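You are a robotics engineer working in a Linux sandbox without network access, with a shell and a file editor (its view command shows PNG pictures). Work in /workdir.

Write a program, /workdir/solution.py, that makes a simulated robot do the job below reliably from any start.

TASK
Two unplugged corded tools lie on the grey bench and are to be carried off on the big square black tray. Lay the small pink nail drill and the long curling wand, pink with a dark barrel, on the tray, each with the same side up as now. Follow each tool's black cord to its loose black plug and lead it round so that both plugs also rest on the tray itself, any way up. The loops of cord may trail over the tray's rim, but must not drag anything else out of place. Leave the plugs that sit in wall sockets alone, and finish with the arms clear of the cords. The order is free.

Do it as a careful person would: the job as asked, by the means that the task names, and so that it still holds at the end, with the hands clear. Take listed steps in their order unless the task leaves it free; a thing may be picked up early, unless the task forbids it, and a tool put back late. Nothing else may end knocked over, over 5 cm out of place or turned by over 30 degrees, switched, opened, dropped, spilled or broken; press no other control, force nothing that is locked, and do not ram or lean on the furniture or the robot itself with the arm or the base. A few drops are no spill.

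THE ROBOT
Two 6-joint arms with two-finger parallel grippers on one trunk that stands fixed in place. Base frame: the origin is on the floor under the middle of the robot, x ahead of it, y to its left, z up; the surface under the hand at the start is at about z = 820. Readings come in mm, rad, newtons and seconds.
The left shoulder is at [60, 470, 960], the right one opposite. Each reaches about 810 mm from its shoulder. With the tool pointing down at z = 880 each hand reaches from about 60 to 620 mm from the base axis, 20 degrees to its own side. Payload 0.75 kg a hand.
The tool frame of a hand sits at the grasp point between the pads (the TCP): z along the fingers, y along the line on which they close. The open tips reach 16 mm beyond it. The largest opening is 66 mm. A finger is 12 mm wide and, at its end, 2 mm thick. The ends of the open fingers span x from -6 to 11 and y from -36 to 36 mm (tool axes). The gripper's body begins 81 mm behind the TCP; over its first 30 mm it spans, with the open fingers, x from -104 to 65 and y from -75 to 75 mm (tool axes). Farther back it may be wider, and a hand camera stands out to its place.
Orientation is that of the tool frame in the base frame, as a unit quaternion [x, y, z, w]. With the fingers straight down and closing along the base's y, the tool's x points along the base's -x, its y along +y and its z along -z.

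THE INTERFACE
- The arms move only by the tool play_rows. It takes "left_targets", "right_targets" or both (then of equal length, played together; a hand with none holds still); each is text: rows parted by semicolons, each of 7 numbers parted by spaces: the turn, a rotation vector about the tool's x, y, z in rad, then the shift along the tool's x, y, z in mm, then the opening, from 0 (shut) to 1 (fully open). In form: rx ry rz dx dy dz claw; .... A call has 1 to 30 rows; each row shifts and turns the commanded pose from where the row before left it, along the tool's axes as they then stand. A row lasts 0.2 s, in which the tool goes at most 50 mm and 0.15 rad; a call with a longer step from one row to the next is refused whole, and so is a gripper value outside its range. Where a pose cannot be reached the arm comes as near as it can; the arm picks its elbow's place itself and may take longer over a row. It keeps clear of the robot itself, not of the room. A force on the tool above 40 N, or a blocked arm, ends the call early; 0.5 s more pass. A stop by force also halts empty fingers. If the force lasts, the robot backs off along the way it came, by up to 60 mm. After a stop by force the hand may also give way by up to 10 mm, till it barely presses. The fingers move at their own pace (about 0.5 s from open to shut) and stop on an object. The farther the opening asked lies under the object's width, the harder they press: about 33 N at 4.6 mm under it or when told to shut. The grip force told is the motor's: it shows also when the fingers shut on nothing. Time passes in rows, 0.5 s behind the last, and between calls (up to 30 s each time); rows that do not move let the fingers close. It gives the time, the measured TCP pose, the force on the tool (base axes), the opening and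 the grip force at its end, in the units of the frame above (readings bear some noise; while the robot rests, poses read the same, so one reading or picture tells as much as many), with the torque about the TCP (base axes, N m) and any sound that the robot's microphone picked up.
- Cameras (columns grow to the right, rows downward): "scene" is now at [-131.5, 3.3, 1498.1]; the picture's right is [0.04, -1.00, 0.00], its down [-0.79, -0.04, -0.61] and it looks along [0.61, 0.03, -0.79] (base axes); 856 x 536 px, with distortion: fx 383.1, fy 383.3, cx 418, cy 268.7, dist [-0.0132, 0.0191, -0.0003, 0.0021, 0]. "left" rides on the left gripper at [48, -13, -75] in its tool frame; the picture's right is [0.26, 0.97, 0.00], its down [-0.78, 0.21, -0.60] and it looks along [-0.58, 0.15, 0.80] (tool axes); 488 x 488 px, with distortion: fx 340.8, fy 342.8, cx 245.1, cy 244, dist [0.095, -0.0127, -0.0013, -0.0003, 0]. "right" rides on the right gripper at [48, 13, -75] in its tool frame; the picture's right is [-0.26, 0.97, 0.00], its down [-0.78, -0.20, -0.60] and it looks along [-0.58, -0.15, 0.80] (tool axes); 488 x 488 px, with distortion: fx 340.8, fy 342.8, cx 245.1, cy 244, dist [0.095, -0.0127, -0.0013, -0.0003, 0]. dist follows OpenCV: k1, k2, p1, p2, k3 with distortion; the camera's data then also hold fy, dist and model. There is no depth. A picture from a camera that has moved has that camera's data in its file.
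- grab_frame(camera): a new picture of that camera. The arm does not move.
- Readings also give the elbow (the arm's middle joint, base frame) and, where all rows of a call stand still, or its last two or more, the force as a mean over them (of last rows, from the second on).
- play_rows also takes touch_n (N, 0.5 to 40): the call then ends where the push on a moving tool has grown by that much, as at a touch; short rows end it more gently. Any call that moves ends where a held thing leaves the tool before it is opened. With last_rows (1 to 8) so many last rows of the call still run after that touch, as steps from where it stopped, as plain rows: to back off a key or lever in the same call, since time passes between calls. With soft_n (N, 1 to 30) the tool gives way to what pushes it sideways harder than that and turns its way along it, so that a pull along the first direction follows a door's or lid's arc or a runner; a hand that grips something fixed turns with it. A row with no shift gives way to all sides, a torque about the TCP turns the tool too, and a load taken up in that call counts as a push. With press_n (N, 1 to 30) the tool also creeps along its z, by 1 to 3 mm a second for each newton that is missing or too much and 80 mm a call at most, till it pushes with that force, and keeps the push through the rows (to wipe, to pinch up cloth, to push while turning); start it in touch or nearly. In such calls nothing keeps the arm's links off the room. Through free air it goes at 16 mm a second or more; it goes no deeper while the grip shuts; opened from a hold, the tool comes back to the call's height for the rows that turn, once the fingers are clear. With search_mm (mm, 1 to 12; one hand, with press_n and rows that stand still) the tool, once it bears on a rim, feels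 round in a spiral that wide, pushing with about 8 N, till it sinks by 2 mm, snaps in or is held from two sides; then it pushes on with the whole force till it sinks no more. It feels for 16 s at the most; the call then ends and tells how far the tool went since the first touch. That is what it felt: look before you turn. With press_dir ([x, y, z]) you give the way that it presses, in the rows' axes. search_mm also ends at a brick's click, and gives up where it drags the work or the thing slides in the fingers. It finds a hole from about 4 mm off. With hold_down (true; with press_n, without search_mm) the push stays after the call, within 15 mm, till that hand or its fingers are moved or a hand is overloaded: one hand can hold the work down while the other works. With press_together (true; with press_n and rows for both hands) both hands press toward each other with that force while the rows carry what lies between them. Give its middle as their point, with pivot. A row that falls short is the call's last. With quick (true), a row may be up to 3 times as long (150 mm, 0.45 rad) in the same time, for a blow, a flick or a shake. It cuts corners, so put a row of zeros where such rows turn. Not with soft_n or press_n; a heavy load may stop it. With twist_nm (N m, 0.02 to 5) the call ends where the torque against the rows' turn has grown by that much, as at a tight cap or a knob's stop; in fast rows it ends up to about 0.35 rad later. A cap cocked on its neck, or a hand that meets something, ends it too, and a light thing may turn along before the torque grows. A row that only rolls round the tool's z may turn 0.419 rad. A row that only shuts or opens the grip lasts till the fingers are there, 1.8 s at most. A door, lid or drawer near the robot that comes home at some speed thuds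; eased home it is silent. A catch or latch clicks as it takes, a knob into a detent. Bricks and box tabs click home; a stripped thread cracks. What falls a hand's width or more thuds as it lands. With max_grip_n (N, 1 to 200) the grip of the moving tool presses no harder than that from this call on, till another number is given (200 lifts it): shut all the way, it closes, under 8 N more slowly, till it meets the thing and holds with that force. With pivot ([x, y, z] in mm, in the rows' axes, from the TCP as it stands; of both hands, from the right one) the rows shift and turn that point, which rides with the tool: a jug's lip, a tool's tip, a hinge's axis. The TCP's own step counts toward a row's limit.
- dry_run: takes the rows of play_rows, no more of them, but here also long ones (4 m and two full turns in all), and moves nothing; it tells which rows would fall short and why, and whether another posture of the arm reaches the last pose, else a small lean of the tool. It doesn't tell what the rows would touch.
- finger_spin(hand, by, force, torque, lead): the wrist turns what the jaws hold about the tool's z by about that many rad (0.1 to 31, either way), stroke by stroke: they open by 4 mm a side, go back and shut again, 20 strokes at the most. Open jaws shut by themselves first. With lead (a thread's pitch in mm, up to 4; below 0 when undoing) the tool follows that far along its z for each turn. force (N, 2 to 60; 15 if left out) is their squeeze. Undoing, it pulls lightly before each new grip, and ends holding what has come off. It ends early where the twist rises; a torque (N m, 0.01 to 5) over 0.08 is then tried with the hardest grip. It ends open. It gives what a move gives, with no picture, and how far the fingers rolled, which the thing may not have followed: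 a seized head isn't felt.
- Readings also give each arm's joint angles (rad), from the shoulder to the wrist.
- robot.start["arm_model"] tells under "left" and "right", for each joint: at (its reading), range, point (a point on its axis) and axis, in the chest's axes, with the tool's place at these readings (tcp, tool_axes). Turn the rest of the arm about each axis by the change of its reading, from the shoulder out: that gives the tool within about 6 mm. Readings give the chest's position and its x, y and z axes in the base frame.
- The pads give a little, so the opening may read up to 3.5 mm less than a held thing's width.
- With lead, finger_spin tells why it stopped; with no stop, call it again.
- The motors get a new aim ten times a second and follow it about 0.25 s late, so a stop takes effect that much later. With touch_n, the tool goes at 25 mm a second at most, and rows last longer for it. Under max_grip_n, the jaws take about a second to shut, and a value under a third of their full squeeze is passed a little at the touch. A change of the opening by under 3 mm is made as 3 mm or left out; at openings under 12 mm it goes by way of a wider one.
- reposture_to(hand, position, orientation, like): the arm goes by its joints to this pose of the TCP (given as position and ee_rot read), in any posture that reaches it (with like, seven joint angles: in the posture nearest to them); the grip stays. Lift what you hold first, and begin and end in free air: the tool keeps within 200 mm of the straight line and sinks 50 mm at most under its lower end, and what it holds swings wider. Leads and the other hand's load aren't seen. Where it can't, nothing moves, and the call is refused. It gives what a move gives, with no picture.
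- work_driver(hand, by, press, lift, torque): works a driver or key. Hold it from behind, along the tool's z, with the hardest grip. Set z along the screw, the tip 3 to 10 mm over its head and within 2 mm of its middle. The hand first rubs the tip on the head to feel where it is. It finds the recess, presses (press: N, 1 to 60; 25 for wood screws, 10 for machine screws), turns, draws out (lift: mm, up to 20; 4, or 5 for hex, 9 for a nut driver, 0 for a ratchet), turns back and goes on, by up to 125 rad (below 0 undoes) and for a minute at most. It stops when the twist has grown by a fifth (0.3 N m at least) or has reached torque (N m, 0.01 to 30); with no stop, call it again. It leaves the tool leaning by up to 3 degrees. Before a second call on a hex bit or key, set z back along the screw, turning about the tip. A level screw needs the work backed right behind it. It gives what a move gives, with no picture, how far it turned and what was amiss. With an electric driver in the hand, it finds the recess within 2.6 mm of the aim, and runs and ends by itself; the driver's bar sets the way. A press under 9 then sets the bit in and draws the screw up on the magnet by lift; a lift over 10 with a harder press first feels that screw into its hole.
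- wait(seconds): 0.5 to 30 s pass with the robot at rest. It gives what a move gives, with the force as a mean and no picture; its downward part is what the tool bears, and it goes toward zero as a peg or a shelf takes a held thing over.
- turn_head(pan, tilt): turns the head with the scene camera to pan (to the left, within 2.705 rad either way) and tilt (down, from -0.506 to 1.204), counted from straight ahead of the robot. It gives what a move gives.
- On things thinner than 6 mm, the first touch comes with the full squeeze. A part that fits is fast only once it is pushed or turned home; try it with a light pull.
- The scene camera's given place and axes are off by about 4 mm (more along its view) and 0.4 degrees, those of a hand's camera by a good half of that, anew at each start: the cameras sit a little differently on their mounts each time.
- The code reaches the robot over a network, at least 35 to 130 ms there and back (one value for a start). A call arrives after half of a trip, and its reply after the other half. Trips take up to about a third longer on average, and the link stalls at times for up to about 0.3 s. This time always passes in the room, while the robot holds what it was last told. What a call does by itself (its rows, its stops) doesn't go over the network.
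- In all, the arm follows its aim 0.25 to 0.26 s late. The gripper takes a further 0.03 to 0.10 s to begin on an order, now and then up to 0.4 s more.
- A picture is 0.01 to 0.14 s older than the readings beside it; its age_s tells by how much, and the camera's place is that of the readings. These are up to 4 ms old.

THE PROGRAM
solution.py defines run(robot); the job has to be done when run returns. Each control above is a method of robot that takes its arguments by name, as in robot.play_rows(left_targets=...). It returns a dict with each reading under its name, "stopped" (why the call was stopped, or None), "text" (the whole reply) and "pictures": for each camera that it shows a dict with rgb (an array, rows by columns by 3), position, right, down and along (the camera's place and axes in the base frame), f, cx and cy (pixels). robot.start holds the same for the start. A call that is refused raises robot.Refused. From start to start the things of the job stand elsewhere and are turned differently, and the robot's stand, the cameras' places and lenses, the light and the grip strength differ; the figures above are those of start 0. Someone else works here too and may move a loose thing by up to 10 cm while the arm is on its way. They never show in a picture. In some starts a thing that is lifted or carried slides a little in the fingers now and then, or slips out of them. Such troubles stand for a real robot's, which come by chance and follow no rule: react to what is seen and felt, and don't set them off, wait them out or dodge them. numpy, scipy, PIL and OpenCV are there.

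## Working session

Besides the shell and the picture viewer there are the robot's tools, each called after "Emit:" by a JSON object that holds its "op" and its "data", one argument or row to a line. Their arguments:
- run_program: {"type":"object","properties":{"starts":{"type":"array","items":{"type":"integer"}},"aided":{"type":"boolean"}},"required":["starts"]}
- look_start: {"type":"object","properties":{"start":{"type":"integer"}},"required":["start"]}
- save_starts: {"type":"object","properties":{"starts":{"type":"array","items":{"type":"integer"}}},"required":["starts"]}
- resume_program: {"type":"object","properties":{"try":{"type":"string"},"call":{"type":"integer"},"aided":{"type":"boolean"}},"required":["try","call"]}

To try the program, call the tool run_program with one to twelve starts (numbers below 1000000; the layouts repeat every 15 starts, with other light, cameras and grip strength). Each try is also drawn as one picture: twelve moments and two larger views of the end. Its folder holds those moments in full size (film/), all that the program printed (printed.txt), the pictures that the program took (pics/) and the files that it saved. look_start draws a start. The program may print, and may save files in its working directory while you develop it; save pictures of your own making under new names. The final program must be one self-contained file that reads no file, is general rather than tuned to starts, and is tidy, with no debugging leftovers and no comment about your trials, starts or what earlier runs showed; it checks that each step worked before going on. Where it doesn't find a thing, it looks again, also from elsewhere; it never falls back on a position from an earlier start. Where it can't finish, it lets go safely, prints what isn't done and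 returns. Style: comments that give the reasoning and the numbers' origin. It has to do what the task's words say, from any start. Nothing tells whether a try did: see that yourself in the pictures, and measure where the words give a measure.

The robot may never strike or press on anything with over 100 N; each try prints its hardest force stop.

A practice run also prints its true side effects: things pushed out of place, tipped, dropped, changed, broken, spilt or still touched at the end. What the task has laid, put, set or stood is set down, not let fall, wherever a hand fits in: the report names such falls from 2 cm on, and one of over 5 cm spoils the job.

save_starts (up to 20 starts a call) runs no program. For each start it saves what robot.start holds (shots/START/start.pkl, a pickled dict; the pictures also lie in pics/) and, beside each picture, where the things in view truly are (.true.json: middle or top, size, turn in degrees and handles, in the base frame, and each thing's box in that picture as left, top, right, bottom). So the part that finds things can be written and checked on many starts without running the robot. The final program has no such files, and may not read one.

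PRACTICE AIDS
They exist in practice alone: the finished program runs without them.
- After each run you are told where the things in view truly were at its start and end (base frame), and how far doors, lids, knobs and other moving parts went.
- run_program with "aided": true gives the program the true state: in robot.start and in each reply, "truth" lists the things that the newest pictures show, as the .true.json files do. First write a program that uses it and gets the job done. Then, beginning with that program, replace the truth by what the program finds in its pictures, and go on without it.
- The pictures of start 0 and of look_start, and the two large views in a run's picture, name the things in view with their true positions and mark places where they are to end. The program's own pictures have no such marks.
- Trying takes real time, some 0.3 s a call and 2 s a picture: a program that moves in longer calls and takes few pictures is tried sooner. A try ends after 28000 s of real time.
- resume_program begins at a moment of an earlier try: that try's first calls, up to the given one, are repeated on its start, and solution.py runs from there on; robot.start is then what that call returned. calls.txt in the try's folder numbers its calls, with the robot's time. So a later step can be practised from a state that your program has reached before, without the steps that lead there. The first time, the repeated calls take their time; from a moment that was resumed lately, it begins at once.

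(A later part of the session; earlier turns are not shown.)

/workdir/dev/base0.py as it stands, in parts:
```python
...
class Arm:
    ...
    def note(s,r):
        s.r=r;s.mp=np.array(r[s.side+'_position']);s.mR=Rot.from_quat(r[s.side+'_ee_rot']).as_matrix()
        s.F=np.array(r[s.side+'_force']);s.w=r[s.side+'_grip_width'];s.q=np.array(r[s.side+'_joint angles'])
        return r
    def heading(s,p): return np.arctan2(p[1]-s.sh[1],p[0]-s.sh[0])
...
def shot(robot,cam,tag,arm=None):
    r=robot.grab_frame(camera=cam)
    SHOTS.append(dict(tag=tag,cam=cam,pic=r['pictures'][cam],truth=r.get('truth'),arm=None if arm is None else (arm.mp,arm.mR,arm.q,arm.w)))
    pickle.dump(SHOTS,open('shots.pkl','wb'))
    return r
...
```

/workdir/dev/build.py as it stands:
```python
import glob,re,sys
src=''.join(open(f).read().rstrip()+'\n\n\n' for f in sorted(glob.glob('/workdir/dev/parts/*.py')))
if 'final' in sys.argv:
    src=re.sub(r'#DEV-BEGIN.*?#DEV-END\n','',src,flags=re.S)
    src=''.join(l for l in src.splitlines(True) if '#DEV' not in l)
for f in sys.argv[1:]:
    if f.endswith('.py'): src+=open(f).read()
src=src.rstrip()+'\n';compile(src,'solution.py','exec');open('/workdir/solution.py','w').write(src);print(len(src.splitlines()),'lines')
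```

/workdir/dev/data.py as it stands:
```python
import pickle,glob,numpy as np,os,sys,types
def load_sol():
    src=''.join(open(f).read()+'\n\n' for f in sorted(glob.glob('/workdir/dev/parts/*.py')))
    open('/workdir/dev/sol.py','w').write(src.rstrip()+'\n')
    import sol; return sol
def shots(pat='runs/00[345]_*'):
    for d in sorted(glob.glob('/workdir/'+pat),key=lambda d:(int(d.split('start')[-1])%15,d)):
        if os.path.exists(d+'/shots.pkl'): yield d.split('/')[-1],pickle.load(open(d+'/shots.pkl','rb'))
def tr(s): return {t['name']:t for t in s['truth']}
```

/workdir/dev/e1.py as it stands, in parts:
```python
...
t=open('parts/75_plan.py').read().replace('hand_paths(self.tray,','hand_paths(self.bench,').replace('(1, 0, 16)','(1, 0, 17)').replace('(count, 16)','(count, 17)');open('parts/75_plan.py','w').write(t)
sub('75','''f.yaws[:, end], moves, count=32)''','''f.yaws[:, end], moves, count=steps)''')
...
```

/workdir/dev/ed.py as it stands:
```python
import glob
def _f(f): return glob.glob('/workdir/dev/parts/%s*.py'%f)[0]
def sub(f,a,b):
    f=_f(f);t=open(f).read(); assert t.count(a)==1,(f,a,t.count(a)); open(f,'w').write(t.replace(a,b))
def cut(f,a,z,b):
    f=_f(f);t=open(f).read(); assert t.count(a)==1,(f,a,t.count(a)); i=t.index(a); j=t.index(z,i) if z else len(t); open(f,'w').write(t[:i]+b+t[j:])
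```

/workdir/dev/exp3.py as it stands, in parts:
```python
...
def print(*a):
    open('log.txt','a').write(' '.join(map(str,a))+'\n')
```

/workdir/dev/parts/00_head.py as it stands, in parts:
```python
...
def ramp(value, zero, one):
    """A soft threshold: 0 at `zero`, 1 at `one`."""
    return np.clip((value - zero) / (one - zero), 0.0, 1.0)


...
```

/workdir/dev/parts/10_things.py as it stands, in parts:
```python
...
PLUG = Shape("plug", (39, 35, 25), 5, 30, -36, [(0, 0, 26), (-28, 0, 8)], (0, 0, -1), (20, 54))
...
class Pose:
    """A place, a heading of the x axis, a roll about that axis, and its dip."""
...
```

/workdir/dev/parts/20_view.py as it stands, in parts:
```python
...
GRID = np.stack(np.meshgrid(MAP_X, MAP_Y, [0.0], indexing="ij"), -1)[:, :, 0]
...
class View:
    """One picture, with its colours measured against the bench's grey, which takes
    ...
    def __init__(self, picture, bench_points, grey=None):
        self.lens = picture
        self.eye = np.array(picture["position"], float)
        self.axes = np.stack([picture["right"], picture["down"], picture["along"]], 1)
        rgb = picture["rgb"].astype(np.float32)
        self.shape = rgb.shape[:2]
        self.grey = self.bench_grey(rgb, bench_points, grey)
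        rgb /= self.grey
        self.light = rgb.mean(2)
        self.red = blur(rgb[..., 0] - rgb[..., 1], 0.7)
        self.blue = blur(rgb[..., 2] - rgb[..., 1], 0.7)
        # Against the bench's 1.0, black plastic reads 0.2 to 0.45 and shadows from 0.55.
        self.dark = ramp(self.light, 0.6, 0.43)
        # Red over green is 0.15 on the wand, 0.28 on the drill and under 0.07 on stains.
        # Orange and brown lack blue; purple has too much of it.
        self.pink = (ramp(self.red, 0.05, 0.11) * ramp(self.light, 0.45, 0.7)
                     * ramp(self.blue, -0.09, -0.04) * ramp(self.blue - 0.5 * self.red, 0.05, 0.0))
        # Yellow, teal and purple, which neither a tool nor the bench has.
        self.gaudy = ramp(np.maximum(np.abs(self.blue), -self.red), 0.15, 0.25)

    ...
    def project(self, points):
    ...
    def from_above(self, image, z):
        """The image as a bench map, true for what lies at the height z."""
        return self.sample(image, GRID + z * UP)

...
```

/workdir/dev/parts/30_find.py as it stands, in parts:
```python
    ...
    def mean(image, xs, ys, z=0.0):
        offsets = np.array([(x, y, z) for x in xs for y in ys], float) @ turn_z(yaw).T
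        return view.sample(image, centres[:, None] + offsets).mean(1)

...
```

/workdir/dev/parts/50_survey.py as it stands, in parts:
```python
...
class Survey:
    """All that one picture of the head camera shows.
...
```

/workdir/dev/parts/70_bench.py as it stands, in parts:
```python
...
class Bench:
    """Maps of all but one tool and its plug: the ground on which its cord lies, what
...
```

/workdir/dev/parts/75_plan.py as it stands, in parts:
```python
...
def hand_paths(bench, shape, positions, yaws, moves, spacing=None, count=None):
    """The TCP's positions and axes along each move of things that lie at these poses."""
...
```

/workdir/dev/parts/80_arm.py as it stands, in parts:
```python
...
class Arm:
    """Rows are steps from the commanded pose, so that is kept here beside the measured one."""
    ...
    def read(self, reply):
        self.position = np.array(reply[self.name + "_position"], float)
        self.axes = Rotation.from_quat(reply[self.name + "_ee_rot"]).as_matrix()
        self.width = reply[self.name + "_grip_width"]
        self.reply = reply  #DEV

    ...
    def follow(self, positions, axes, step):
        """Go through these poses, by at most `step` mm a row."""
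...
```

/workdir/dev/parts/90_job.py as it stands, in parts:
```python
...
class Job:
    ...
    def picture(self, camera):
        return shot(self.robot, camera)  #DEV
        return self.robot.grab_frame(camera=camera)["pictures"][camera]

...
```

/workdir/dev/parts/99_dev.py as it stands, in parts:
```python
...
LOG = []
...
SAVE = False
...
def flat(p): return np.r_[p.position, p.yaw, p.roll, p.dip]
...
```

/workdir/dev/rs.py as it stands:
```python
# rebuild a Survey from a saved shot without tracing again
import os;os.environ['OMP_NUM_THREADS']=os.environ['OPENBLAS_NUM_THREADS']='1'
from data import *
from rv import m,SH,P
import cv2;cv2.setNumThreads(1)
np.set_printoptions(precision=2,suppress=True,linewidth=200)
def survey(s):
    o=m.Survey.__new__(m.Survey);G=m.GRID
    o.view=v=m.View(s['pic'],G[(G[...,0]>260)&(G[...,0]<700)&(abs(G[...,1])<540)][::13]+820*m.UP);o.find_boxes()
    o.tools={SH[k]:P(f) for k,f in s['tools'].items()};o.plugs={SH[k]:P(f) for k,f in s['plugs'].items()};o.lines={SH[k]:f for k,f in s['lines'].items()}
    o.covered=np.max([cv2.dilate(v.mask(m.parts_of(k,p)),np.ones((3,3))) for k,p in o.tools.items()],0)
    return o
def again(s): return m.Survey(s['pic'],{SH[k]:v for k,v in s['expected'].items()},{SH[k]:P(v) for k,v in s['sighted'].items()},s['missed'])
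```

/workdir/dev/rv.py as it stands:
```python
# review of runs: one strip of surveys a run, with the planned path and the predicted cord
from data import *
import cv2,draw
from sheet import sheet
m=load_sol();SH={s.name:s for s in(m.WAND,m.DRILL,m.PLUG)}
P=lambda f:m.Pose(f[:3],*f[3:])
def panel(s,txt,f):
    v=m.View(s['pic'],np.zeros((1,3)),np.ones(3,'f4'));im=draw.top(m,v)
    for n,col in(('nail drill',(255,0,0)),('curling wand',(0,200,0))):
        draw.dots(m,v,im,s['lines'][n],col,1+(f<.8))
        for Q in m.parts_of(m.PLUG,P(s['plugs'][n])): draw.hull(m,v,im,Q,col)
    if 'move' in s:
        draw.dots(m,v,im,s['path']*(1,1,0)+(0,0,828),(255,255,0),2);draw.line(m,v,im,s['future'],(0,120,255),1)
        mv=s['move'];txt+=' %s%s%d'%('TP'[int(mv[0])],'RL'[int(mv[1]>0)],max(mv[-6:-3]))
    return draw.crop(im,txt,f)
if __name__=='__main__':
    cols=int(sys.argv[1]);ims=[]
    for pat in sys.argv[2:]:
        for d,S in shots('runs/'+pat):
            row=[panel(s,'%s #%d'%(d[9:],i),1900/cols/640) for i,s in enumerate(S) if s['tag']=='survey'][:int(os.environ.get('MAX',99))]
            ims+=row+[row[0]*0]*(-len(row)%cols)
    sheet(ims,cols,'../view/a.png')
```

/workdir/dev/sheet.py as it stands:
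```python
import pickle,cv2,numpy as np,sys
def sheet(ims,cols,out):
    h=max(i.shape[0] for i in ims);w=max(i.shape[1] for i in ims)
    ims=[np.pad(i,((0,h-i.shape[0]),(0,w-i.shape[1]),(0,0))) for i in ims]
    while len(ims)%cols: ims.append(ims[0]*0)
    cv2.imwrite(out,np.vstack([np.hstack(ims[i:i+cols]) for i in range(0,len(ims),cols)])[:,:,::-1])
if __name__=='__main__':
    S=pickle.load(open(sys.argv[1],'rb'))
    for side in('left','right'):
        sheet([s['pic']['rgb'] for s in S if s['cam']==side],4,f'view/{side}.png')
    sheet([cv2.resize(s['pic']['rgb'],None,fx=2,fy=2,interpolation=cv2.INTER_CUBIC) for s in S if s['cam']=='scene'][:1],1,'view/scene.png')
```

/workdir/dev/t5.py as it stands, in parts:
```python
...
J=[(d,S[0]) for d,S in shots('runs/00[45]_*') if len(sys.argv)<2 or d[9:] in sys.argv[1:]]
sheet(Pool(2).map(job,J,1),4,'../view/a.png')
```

View /workdir/runs/016_start157/film.png

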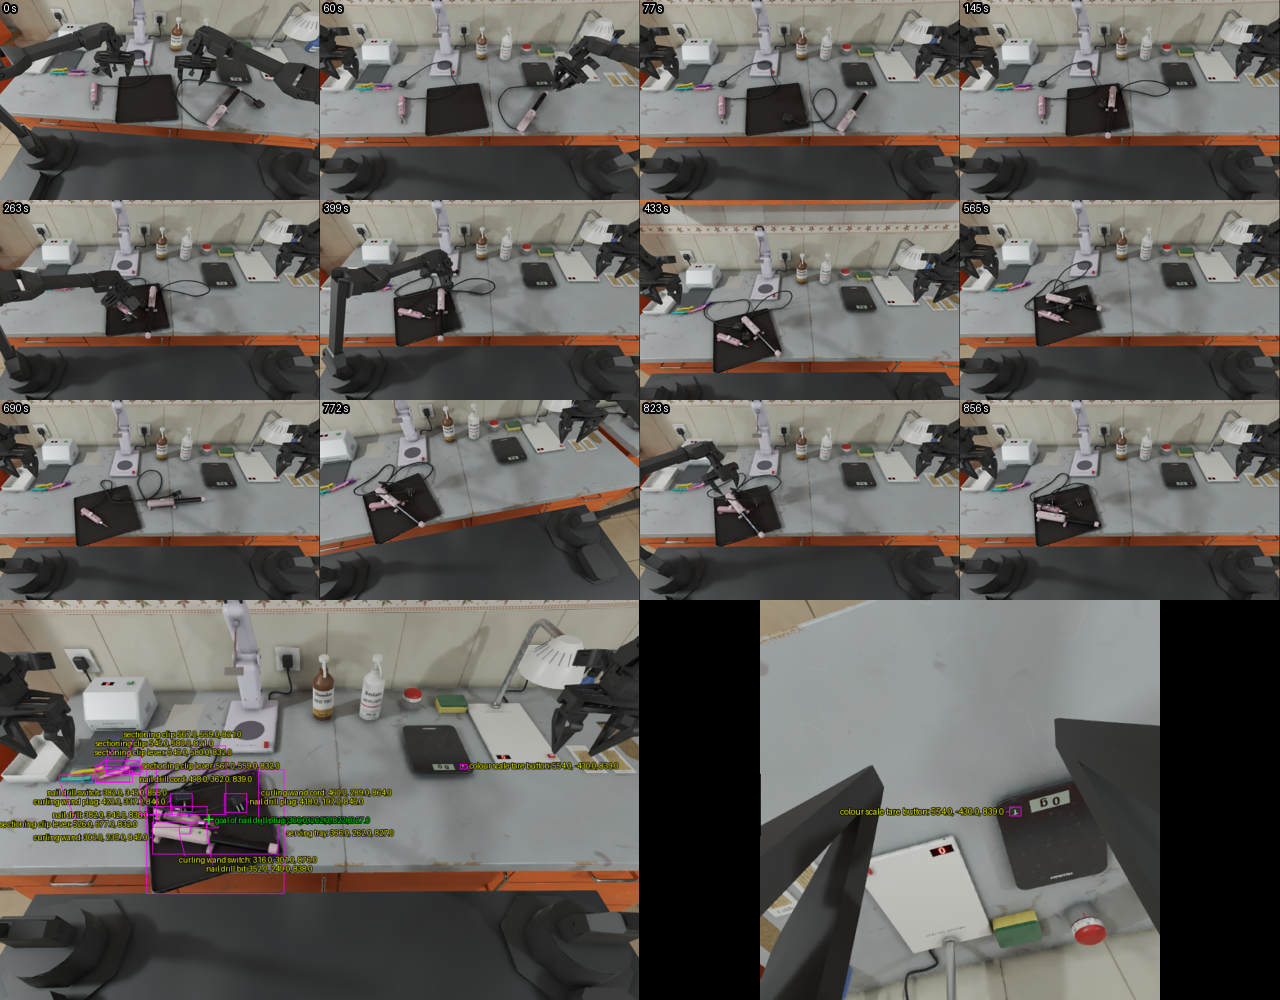

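```bash
cd /workdir/dev; cut -c1-150 ../runs/016_start157/calls.txt | sed -n '1,50p'; cat x1.py xs.py; sed -n '/^SURVEY 6/,/^SURVEY 10/p' ../runs/016_start157/log.txt | cut -c1-170
```

```text
1 2.0 s play_rows
2 4.8 s play_rows
3 5.9 s turn_head
4 6.0 s grab_frame
5 14.6 s turn_head
6 14.6 s grab_frame
7 14.8 s grab_frame
8 46.4 s play_rows
9 47.2 s play_rows
10 47.3 s grab_frame
11 50.0 s play_rows
12 50.0 s grab_frame
13 52.1 s play_rows
14 53.3 s play_rows
15 59.9 s play_rows
16 66.5 s play_rows
17 66.6 s grab_frame
18 67.9 s play_rows
19 69.3 s play_rows
20 70.5 s play_rows
21 72.3 s play_rows
22 75.7 s play_rows
23 76.8 s turn_head
24 76.8 s grab_frame
25 84.7 s turn_head
26 119.3 s play_rows
27 120.1 s play_rows
28 120.2 s grab_frame
29 121.9 s play_rows
30 121.9 s grab_frame
31 123.3 s play_rows
32 124.5 s play_rows
33 131.1 s play_rows
34 134.5 s play_rows
35 134.6 s grab_frame
36 135.9 s play_rows
37 137.4 s play_rows
38 138.6 s play_rows
39 140.4 s play_rows
40 143.8 s play_rows
41 144.8 s turn_head
42 144.9 s grab_frame
43 152.4 s turn_head
44 184.2 s play_rows
45 185.0 s play_rows
46 185.1 s grab_frame
47 188.0 s play_rows
48 188.1 s grab_frame
49 189.8 s play_rows
50 191.0 s play_rows
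def run(robot):
    global SAVE; SAVE = True
    arm = Arm(robot, -1); arm.opening = 0.0
    robot.turn_head(pan=-0.45, tilt=0.62)
    p0, a0 = arm.aim.copy(), arm.aim_axes.copy()
    def go(p, yaw=0):
        ps = np.linspace(arm.aim, np.array(p, float), 12)[1:]
        arm.follow(ps, within_reach(-1, ps, np.repeat((turn_z(yaw) @ a0)[None], len(ps), 0)), 20)
        shot(robot, 'scene')
    for p in PATH: go(p)
PATH = [(480, -360, 1000), (600, -480, 1080), (740, -540, 1080), (760, -480, 1150), (735, -440, 1230), (700, -400, 1320), (650, -350, 1390), (560, -300, 1390)]
from data import *
import cv2
from sheet import sheet
d=sorted(glob.glob('/workdir/runs/*/shots.pkl'),key=os.path.getmtime)[-1];S=pickle.load(open(d,'rb'));ims=[]
for s in S:
    im=(255*(s['pic']['rgb']/255)**.7).astype('u1')
    if s['cam']=='scene': im=im[170:360,330:520]
    ims.append(cv2.resize(im,(380,380),interpolation=cv2.INTER_CUBIC));t=tr(s).get('colour scale');print(t and (t['centre'],t['yaw'],t.get('tilt')),end=' ')
sheet(ims,5,'../view/b.png')
SURVEY 6 ('curl', 0, 1, 244) ('nail', 0, 0, 436)
  attempt [(7.9, [0])]
  attempt [(7.3, [0])]
  attempt [(7.0, [0])]
PLAN curling wand 7.02 
      [  0.    -1.     1.     0.     0.    -0.16  -0.09   0.07 447.33  40.47   2.58 126.32 143.31  62.   -79.73 -39.3    0.01]
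    right 119.30 [ 330. -255.  979.] [ 0.4 -0.5  7.8] F [1.8, 0.0, 7.0] w 66.00 q [ 0.77  0.01  0.    1.82 -0.17  1.36 -1.67] 
    right 120.10 [ 330. -255.  949.] [0.7 0.4 9.4] F [1.4, 0.2, 5.8] w 66.00 q [ 0.77  0.04  0.    1.88 -0.17  1.28 -1.66] 
close 7 curling wand [20.6 -4.1  0. ] 0.06 0.00 match 0.92
    right 121.90 [ 335. -252.  882.] [1.  2.2 8.1] F [1.3, 1.0, 6.3] w 66.00 q [ 0.77  0.15  0.    1.98 -0.19  1.05 -1.66] 
close 8 curling wand [-4.9  3.4 -4. ] 0.01 0.00 match 0.91
    right 123.30 [ 335. -258.  837.] [1.2 3.4 8.3] F [1.6, 2.9, 6.8] w 66.00 q [ 0.76  0.23  0.    2.05 -0.22  0.9  -1.65] 
    right 124.50 [ 335. -258.  837.] [1.2 2.9 7.6] F [-3.5, -2.4, 5.4] w 33.90 q [ 0.76  0.23  0.    2.05 -0.22  0.9  -1.65] 
    right 131.10 [423.  58. 897.] [ -81.2 -125.1   68.7] F [-15.5, -20.2, -9.2] w 33.90 q [0.94 0.62 0.   0.98 0.05 1.7  0.46] 
    right 134.50 [423.  58. 897.] [-0.6  0.   4.2] F [1.1, 0.5, 3.2] w 33.90 q [0.92 0.82 0.   0.88 0.17 1.02 1.4 ] 
tray shift [-1.  0.  0.] 0.00
    right 135.90 [423.  58. 874.] [ 0.8  2.  15.7] F [3.0, 5.7, 10.4] w 33.90 q [0.92 0.86 0.   0.84 0.17 1.04 1.4 ] 
    right 137.40 [422.  56. 834.] [ 7.8  8.8 48.5] F [4.7, 4.0, 26.2] w 33.80 q [0.92 0.85 0.   0.9  0.19 0.94 1.38] 
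    right 138.60 [422.  56. 834.] [ 3.4  2.3 12.5] F [2.3, 1.3, 6.4] w 49.60 q [0.92 0.9  0.   0.91 0.18 0.93 1.38] 
    right 140.40 [412.  21. 961.] [ -0.3   1.2 -23.1] F [1.5, 1.1, -8.2] w 49.60 q [0.9  0.7  0.   0.96 0.17 1.14 1.39] 
    right 143.80 [ 320. -470. 1120.] [ 1.4  1.8 -6.9] F [3.3, 1.0, -6.8] w 65.70 q [-0.01 -0.29  0.    1.7   0.02  1.76 -0.  ] 
pairs [(-22.3, [384.0, 72.0], [528.0, 404.0]), (-14.8, [278.0, -46.0], [528.0, 404.0]), (-11.8, [474.0, -46.0], [528.0, 404.0])]
doubts [0, 0]
SURVEY 10 ('curl', 0, 1, 420) ('nail', 0, 0, 436)
```

```bash
cd /workdir/dev; grep -nE " (38[0-9]|39[0-9])\.[0-9] s" ../runs/016_start157/calls.txt; cat > t23.py <<'E'
# contact heights at set-down
import glob,re,numpy as np
for d in sorted(glob.glob('/workdir/runs/0[01]*')):
    if d[14:17]<'009': continue
    try:L=open(d+'/log.txt').read().split('\n')
    except: continue
    out=[]
    for i,l in enumerate(L):
        if l.startswith('close'): what=l.split()[2][0]
        if l.startswith('tray shift'):
            try:
                g=[np.array(x.replace(',',' ').split(),float) for x in re.findall(r'\[([^\]]*)\]',L[i+2])]
                g0=[np.array(x.replace(',',' ').split(),float) for x in re.findall(r'\[([^\]]*)\]',L[i+1])]
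                out.append('%s%d/%d(F%d)'%(what,g[0][2]+g[1][2]-(g0[0][2]-22),g[1][2],g[2][2]))
            except Exception as e: out.append('?')
    print(d[14:],*out)
E
python t23.py; cat > x1.py <<'E'
def run(robot):
    global SAVE; SAVE = True
    arm = Arm(robot, 1); arm.opening = 0.0
    shot(robot, 'scene')
    move = np.array([1,1,1,0,0,-0.03,-0.08,0.08,470.43,139.74,-1.5,78.07,80.36,62.24,-29.47,132.62,0.8])
    yaw = heading(arm.axes[:, 0])
    bench = SimpleNamespace(survey=SimpleNamespace(tray=Pose((399, 112, 820), 0.157)))
    ps, ax = hand_paths(bench, PLUG, np.array([[277., 176, 850]]), np.array([yaw]), move[None], spacing=15)
    ps, ax = ps[0], ax[0]
    note(yaw, ax[0], arm.axes)
    for k in range(1, len(ps) - 3, 4):
        arm.follow(ps[k:k + 4], ax[k:k + 4], 25); shot(robot, 'scene')
E
python build.py x1.py
```

```text
96:96 383.4 s play_rows
97:97 384.1 s play_rows
98:98 384.2 s grab_frame
99:99 387.1 s play_rows
100:100 387.2 s grab_frame
101:101 389.4 s play_rows
102:102 390.6 s play_rows
103:103 397.2 s play_rows
104:104 398.6 s play_rows
105:105 398.7 s grab_frame
009_start15 c0/4(F4) p-1/6(F10) n3/12(F12) p0/11(F7)
009_start16 c1/5(F5) p-3/5(F6) n0/8(F9) p-1/6(F8)
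009_start18 c3/8(F7) p0/11(F11) p-2/8(F4) c28/41(F25) p-1/8(F5) n0/8(F8)
009_start23 c0/6(F7) c-1/5(F8) c0/9(F6) c0/9(F5) c-1/8(F5) c0/11(F7) c27/39(F19) c2/2(F8) c3/1(F6) c2/11(F5) c1/6(F1) c0/-1(F6) c-1/2(F5) c2/7(F6)
009_start25 c4/10(F6) c0/7(F7) p-2/9(F5) p-1/7(F5) n-1/8(F8)
009_start26 c4/9(F8) p7/18(F19) n0/8(F8) p0/8(F10)
009_start27 c0/8(F10) c0/2(F4) c2/7(F12)
009_start28 p2/13(F15) c-3/2(F3) p-3/-4(F5) n2/2(F14)
009_start29 c1/7(F7) p-2/10(F6) n-1/7(F5) p0/9(F7) n9/5(F4)
010_start33 p-2/7(F5) c3/7(F5) n-1/7(F11) p-2/6(F10)
010_start38 c0/7(F11) p-1/7(F8) n0/7(F8) p0/11(F8)
010_start42 p-2/5(F6) c0/7(F2) p-1/7(F4) n5/14(F17) p0/9(F9)
010_start44 p0/8(F9) c-1/1(F4) p-3/6(F4) n0/9(F9) p0/7(F5) c14/20(F20)
011_start33
012_start48 p-2/8(F6) c23/33(F17) c0/6(F7) p-2/7(F5) n-2/6(F5) p0/9(F8)
012_start49 c2/7(F7) p-1/7(F6) n0/8(F14) p-3/5(F4) n1/10(F12)
012_start53 c-2/4(F2) c0/6(F7) p-1/9(F6) n-1/6(F5) p-3/6(F5)
012_start59 p-1/10(F14) c10/18(F17) n-1/5(F4) p0/8(F5)
016_start110 c-2/2(F4) p4/14(F14) n0/7(F8) p-1/8(F7)
016_start122 c13/19(F15) p-2/8(F7) p1/11(F12) n-1/7(F7)
016_start126 c0/4(F5) p-1/6(F7) p0/4(F7) n-2/1(F6)
016_start128
016_start129 c2/7(F12) p-3/5(F5) n0/7(F9) p7/16(F15)
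016_start157 p-2/9(F5) c30/48(F26) p-1/7(F8) n11/22(F28) n4/12(F18) p11/26(F28) p-2/7(F7) c29/47(F0) c13/14(F10) p-3/7(F5) c23/34(F2) c-3/4(F5)
1884 lines
```

Emit:
{"op": "resume_program", "data": {
  "try": "016_start157",
  "call": 102,
  "aided": true
}}

```text
start 157: the program ran to its end; ended at 404 s after 19 calls; force stops 0; side effects: tea tray was pushed out of place; nail drill plug is still touched; picture: runs/017_start157/film.png
truly, at the start (base frame, mm): nail drill middle [394.0, 388.0, 834.0], turned -164.0 degrees; serving tray middle [399.0, 112.0, 827.0], turned 9.0 degrees; curling wand middle [360.0, -282.0, 841.0], turned 52.0 degrees; curling wand plug middle [377.0, -443.0, 841.0], turned 115.0 degrees; nail drill plug middle [543.0, 421.0, 841.0], turned 73.0 degrees; curling wand switch middle [306.0, -239.0, 865.0], turned to -12.0 degrees (shut -12.0, open 12.0); curling wand cord middle [444.0, -192.0, 829.0]; nail drill bit middle [300.0, 361.0, 834.0], turned to -0.0 degrees (shut 0.0, open 360.0); nail drill switch middle [397.0, 390.0, 851.0], turned to -12.0 degrees (shut -12.0, open 12.0); nail drill cord middle [592.0, 250.0, 839.0]; colour mixer switch middle [654.0, 143.0, 841.0], turned to -12.0 degrees (shut -12.0, open 12.0); colour mixer paddle middle [712.0, 205.0, 1083.0], turned to 0.0 degrees (shut 0.0, open 360.0); sectioning clip lever middle [530.0, 545.0, 832.0], turned to -0.0 degrees (shut 0.0, open 30.0); sectioning clip middle [530.0, 545.0, 821.0], turned -93.0 degrees; sectioning clip lever middle [558.0, 545.0, 832.0], turned to -0.0 degrees (shut 0.0, open 30.0); sectioning clip middle [558.0, 545.0, 821.0], turned -91.0 degrees
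truly, at the end (base frame, mm): nail drill middle [322.0, 260.0, 851.0], turned -103.0 degrees; serving tray middle [368.0, 268.0, 827.0], turned 21.0 degrees; curling wand middle [352.0, 182.0, 845.0], turned -82.0 degrees; curling wand plug middle [383.0, 231.0, 846.0], turned -117.0 degrees; nail drill plug middle [471.0, 136.0, 866.0], turned -180.0 degrees; curling wand switch middle [420.0, 192.0, 871.0], turned to -12.0 degrees (shut -12.0, open 12.0); curling wand cord middle [489.0, 65.0, 867.0]; nail drill bit middle [300.0, 166.0, 868.0], turned to 252.3 degrees (shut 0.0, open 360.0); colour mixer switch middle [654.0, 143.0, 841.0], turned to -12.0 degrees (shut -12.0, open 12.0); nail drill cord middle [502.0, 318.0, 841.0]; nail drill switch middle [323.0, 266.0, 867.0], turned to -12.0 degrees (shut -12.0, open 12.0); colour mixer paddle middle [712.0, 205.0, 1083.0], turned to 0.0 degrees (shut 0.0, open 360.0); colour mixer middle [770.0, 205.0, 921.0], turned -90.0 degrees; colour scale tare button middle [554.0, -430.0, 839.0], slid to -0.0 (shut 0.0, open 2.0); red tint bottle middle [830.0, -35.0, 905.0], turned -90.0 degrees; red tint pump middle [812.0, -35.0, 1023.0], slid to -0.0 (shut 0.0, open 14.0)
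truly, parts that move: curling wand switch turns from -12 (shut) to 12 (open) degrees: -12 at the start, -12 to -12 on the way, -12 at the end; nail drill bit turns from 0 (shut) to 360 (open) degrees: -0 at the start, -0 to 266.9 on the way, 252.3 at the end; nail drill switch turns from -12 (shut) to 12 (open) degrees: -12 at the start, -12 to -12 on the way, -12 at the end; colour mixer switch turns from -12 (shut) to 12 (open) degrees: -12 at the start, -12 to -12 on the way, -12 at the end; colour mixer paddle turns from 0 (shut) to 360 (open) degrees: 0 at the start, 0 to 0 on the way, 0 at the end; sectioning clip lever turns from 0 (shut) to 30 (open) degrees: -0 at the start, -0 to -0 on the way, -0 at the end; sectioning clip lever turns from 0 (shut) to 30 (open) degrees: -0 at the start, -0 to -0 on the way, -0 at the end; sectioning clip lever turns from 0 (shut) to 30 (open) degrees: -0 at the start, -0 to -0 on the way, -0 at the end
```

```bash
cd /workdir/dev; cat > xs.py <<'E'
from data import *
import cv2
from sheet import sheet
d=sorted(glob.glob('/workdir/runs/*/shots.pkl'),key=os.path.getmtime)[-1];S=pickle.load(open(d,'rb'));ims=[]
for s in S[:8]:
    im=(255*(s['pic']['rgb']/255)**.6).astype('u1')[150:400,220:520]
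    ims.append(cv2.resize(im,(480,400),interpolation=cv2.INTER_CUBIC));t=tr(s).get('serving tray');print(t and (t['centre'],t['yaw'],t.get('tilt')),end=' ')
sheet(ims,4,'../view/b.png')
E
python xs.py; grep left ../runs/017_start157/log.txt | cut -c1-100
```

```text
([396.0, 109.0, 827.0], 9.0, 0) ([396.0, 109.0, 827.0], 9.0, 0) ([395.0, 119.0, 827.0], 9.0, 0) ([384.0, 188.0, 827.0], 11.0, 0) ([365.0, 244.0, 827.0], 17.0, 0) ([368.0, 268.0, 827.0], 21.0, 0) ([368.0, 268.0, 827.0], 21.0, 0) ([368.0, 268.0, 827.0], 21.0, 0)     left 392.00 [277. 176. 909.] [ -1.9   3.8 -16.9] F [-0.1, -0.5, -11.3] w 34.80 q [ 0.93  0.23  0
    left 393.50 [290. 198. 928.] [ -1.8  -1.5 -10.2] F [9.0, -12.7, -1.3] w 34.80 q [0.87 0.15 0.   
    left 394.90 [309. 230. 929.] [ -1.6  -2.6 -10.6] F [9.6, -11.2, -1.0] w 34.80 q [0.75 0.11 0.   
    left 396.40 [328. 262. 931.] [-0.3 -2.8 -9.9] F [10.7, -11.5, -1.4] w 34.80 q [0.65 0.07 0.   1.
    left 397.90 [349. 285. 932.] [-3.  -1.  -6.5] F [-4.0, 1.2, -3.4] w 34.90 q [0.56 0.04 0.   1.99
    left 399.40 [387. 240. 927.] [-2.2  3.5 -4.1] F [-10.4, 8.3, -4.3] w 34.80 q [0.61 0.19 0.   1.7
    left 400.80 [425. 194. 922.] [-1.3  3.3 -5.1] F [-12.7, 10.4, -4.3] w 34.80 q [ 0.65  0.37  0.  
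    left 402.30 [463. 149. 918.] [-0.7  2.2 -7. ] F [-13.5, 13.4, -2.7] w 34.80 q [ 0.68  0.56  0.  
    left 403.80 [470. 140. 869.] [0.6 0.4 0.6] F [2.6, -0.8, 6.8] w 34.80 q [ 0.69  0.65  0.    1.24
```

View /workdir/view/b.png

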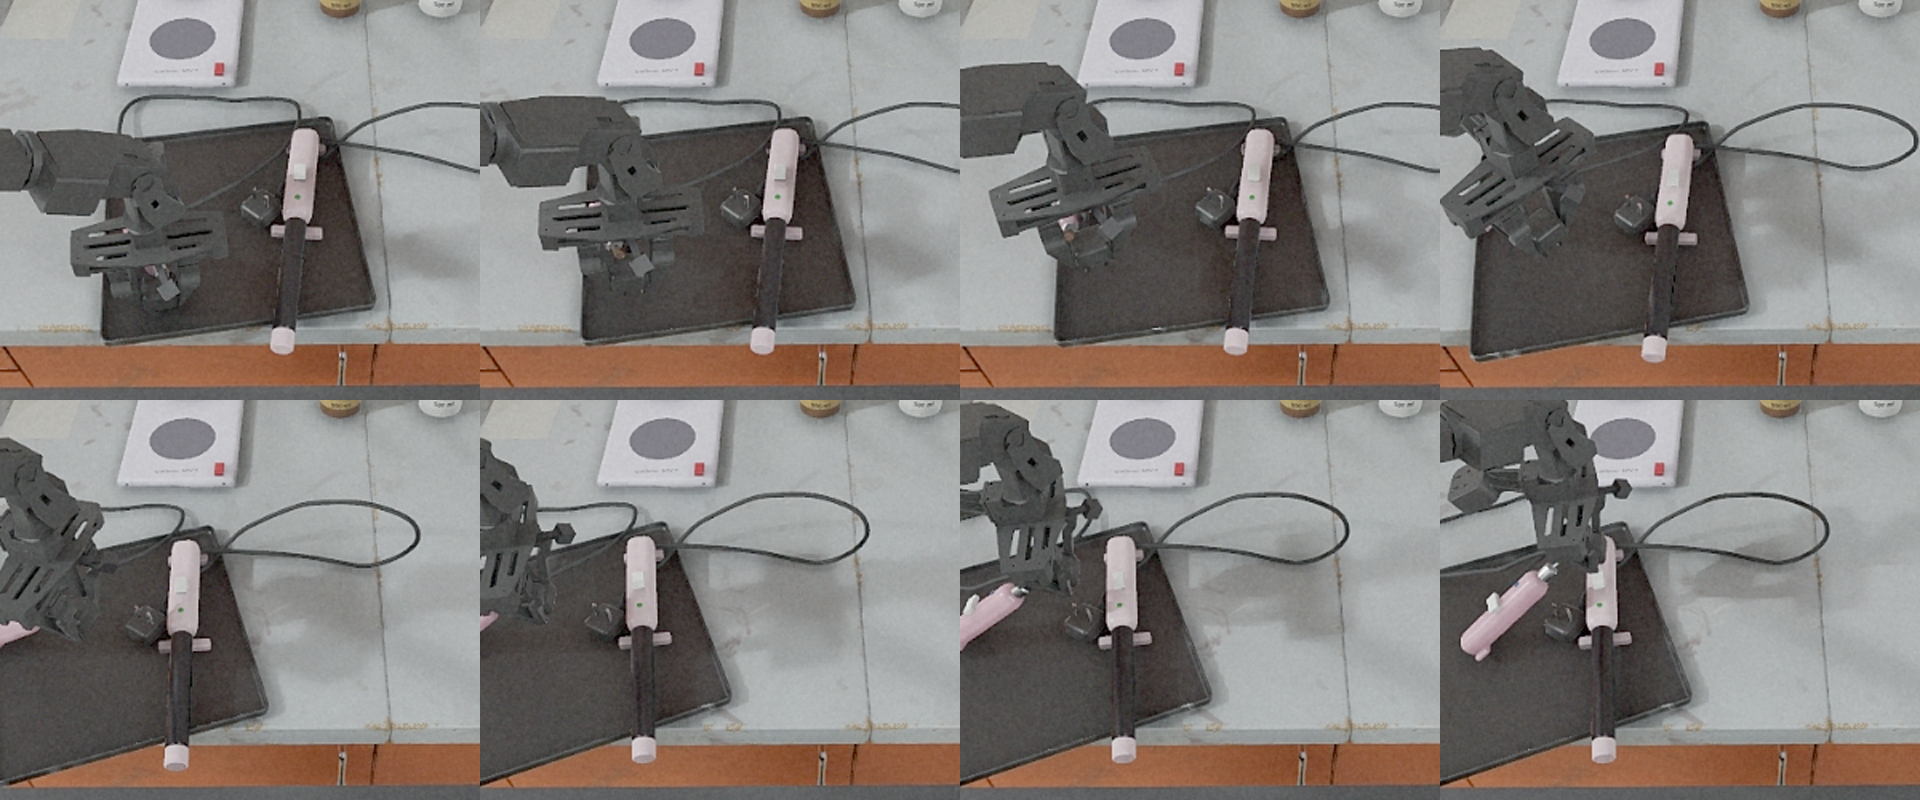

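```bash
cd /workdir/dev; cat t5.py; cat > ends.py <<'E'
from data import *
import cv2
from sheet import sheet
from rv import m,P
ims=[]
for pat in sys.argv[1:]:
  for d,S in shots('runs/'+pat):
    s=[s for s in S if s['cam']=='scene'][-1];v=m.View(s['pic'],np.zeros((1,3)),np.ones(3,'f4'));c=np.array(tr(s)['serving tray']['centre']) if s.get('truth') else s['tray'][:3]
    u,w=v.project(c).astype(int);r=int(s['pic']['f']*.34);im=(255*(s['pic']['rgb']/255)**.7).astype('u1')[max(w-r*3//4,0):w+r*3//4,u-r:u+r]
    im=cv2.resize(im,(632,474),interpolation=cv2.INTER_CUBIC);cv2.putText(im,d[9:],(2,18),0,.7,(255,0,0),2);ims.append(im)
if os.environ.get('X'): ims.append(cv2.resize(next(shots('runs/016_start128'))[1][0]['pic']['rgb'][130:430,220:620],(632,474),interpolation=cv2.INTER_CUBIC))
sheet(ims,3,'../view/a.png')
E
X=1 python ends.py '016_start12[269]' 016_start110 012_start59
```

```text
from rs import *
import time,draw
from why import why
from sheet import sheet
from multiprocessing import Pool
def job(a):
    d,s=a;sv=m.Survey(s['pic']);im=draw.top(m,sv.view);txt=d[9:];wand=None
    for sh in(m.WAND,m.DRILL)[:int(os.environ.get('N',2))]:
        m.LOG.clear();t=time.time();Pl=m.Planner(sv,sh,m.History(),np.random.default_rng(0),wand);c,plan=Pl.search()
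        txt+='\n  %.1f %s %s %.0fs'%(c,' '.join('%s%s%d'%('TP'[int(v[0])],'RL'[int(v[1]>0)],max(v[-6:-3])) for v in plan),''.join(l[9:] for l in m.LOG),time.time()-t)
        if os.environ.get('WHY'): txt+='\n     '+why(m,Pl,plan,.45)
        f=draw.plan(m,sv,Pl,plan,im)
        wand=m.Pose(f.places[0,0],f.yaws[0,0])
    print(txt,flush=True);return draw.crop(im,d[9:],.75)
J=[(d,S[0]) for d,S in shots('runs/00[45]_*') if len(sys.argv)<2 or d[9:] in sys.argv[1:]]
sheet(Pool(2).map(job,J,1),4,'../view/a.png')
```

View /workdir/view/a.png

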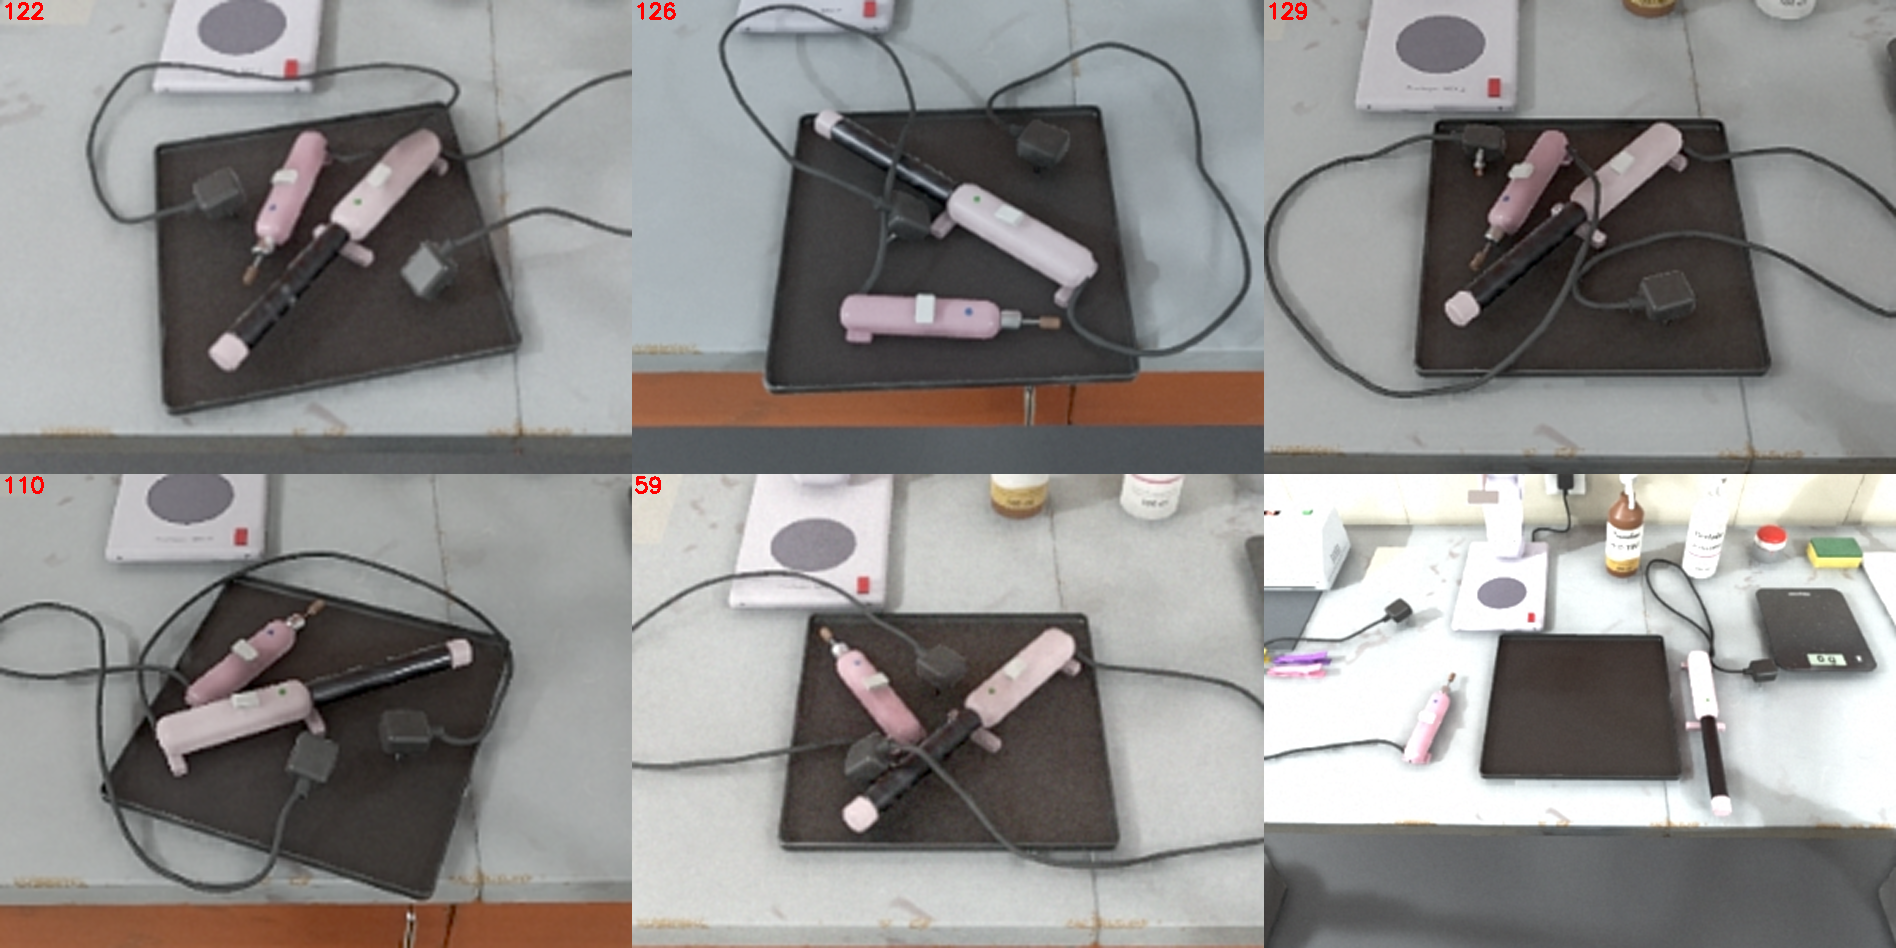

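```bash
cd /workdir/dev; cat > t24.py <<'E'
from rs import *
from sheet import sheet
R=[]
for n in list(range(15))+list(range(100,160)):
    st=pickle.load(open('../shots/%d/start.pkl'%n,'rb'))
    R.append([n]+[(st['pictures'][c]['rgb'][...,0]>=250).mean() for c in('scene','left','right')]+[np.percentile(st['pictures'][c]['rgb'][...,1],80) for c in('scene','left','right')])
R=np.array(R)
for k in(1,2,3): print(R[np.argsort(-R[:,k])[:4]][:,[0,k,k+3]].tolist(),np.percentile(R[:,k+3],[0,5,50,95]))
S=next(shots('runs/016_start128'))[1];st=pickle.load(open('../shots/128/start.pkl','rb'))
v=m.View(S[0]['pic'],m.GRID[100:300:9,200:600:9].reshape(-1,3)+820*m.UP);print(v.grey)
z=lambda a:cv2.resize(a[220:350,440:570],(488,488),interpolation=cv2.INTER_CUBIC)
sheet([z(S[0]['pic']['rgb']),z(np.dstack([v.pink*255,(S[0]['pic']['rgb'][...,0]>=250)*255,v.dark*255]).astype('u1')),st['pictures']['right']['rgb']],3,'../view/b.png')
E
python t24.py
```

```text
[[128.0, 0.3754337250662575, 255.0], [8.0, 0.022283442600083695, 204.0], [122.0, 0.0020836239363928024, 168.0], [149.0, 0.0009328358208955224, 168.0]] [128.  138.7 155.  177.3]
[[3.0, 0.0047240325181402846, 164.0], [108.0, 0.002943597151303413, 164.0], [158.0, 0.002930999731255039, 191.0], [6.0, 0.0024480986294006988, 169.0]] [128.  138.7 159.  179.5]
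[[159.0, 0.010569235420585864, 194.0], [119.0, 0.0015032921257726417, 182.0], [2.0, 3.779226014512228e-05, 161.0], [101.0, 8.398280032249395e-06, 190.0]] [135.  140.1 157.  176.3]
[237.22 241.   241.  ]
```

View /workdir/view/b.png

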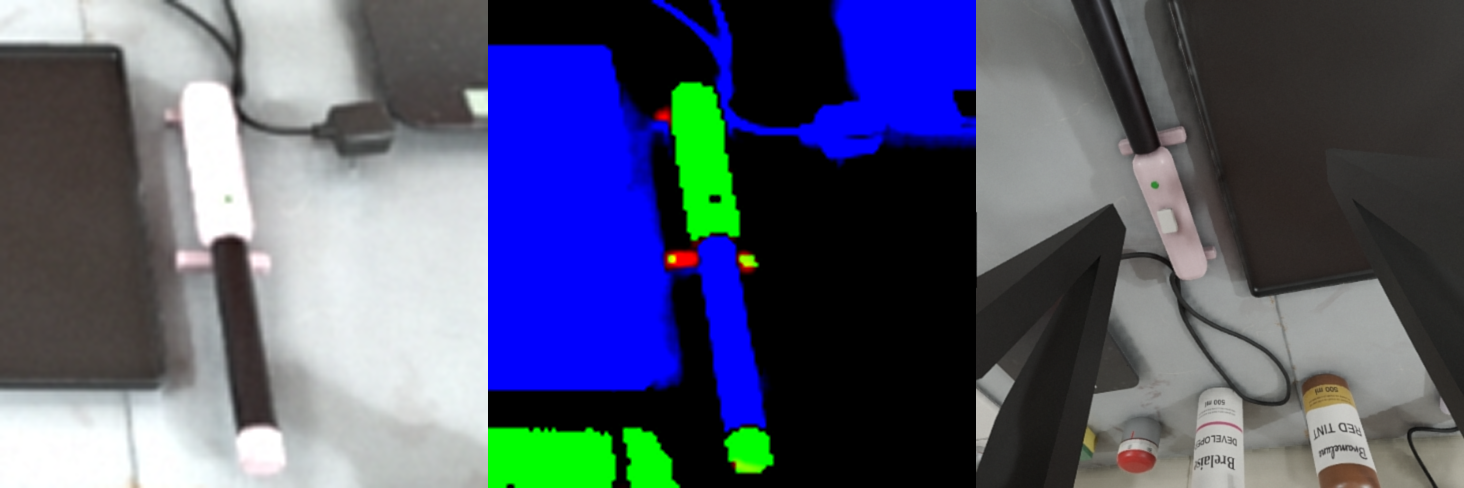

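```bash
cd /workdir/dev && cat > e2.py <<'E'
from ed import *
sub('20','''        # Yellow, teal and purple''','''        # In a very bright picture pink burns out to white, but in narrower patches than the bench.
        burnt = ramp(picture["rgb"][..., 0].astype(np.float32), 246, 253) * ramp(self.grey[0], 170, 200)
        self.burnt = np.float32(burnt - ndimage.grey_opening(burnt, int(picture["f"] / 16)))
        self.pink = np.maximum(self.pink, self.burnt)
        # Yellow, teal and purple''')
E
python e2.py; cat > t25.py <<'E'
from rs import *
from rv import panel
from sheet import sheet
ims=[]
for s in next(shots('runs/016_start128'))[1]:
    try:
        o=m.Survey(s['pic']);T=tr(s)
        print([((p.position-T[k.name]['centre']).round(),round(np.degrees(p.yaw))) for k,p in o.tools.items()],[(p.position-T[k.name+' plug']['centre']).round() for k,p in o.plugs.items()],o.mixer and m.flat(o.mixer),o.scale and m.flat(o.scale),o.front_edge,m.LOG[-1][:60])
        if not ims:
            B=m.Bench(o,m.DRILL);ims=[np.dstack([np.clip(B.tall,0,255),B.drag*4000,o.view.from_above(o.view.light,822)*150]).astype('u1')[::-1,::-1]]
    except m.NotFound as e: print(e)
sheet(ims,1,'../view/b.png')
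E
python t25.py
```

```text
[(array([78., -7.,  4.]), -182), (array([-10.,  -4.,   0.]), -12)] [array([-6., -5.,  9.]), array([-3., -7.,  7.])] None [ 579.25 -427.25  820.     -0.01    0.      0.  ] 201.0 pairs [(-27.8, [456.0, -300.0], [610.0, 330.0]), (-21.4, [45
[(array([79., -7.,  4.]), -181), (array([-10.,  -5.,   0.]), -11)] [array([-6., -7.,  9.]), array([-4., -7.,  8.])] None [ 580.38 -428.    820.     -0.01    0.      0.  ] 201.0 pairs [(-28.2, [456.0, -304.0], [610.0, 328.0]), (-20.2, [45
[(array([78., -7.,  4.]), -182), (array([-9., -4.,  0.]), -11)] [array([-6., -5.,  9.]), array([-5., -8.,  9.])] None [ 580.   -427.25  820.     -0.      0.      0.  ] 201.0 pairs [(-27.3, [458.0, -300.0], [610.0, 332.0]), (-20.3, [33
[(array([79., -6.,  4.]), 178), (array([-10.,  -3.,   0.]), -11)] [array([-6., -4.,  9.]), array([-3., -5.,  7.])] None [ 580.   -426.12  820.     -0.      0.      0.  ] 201.0 pairs [(-25.9, [456.0, -300.0], [610.0, 330.0]), (-20.0, [45
```

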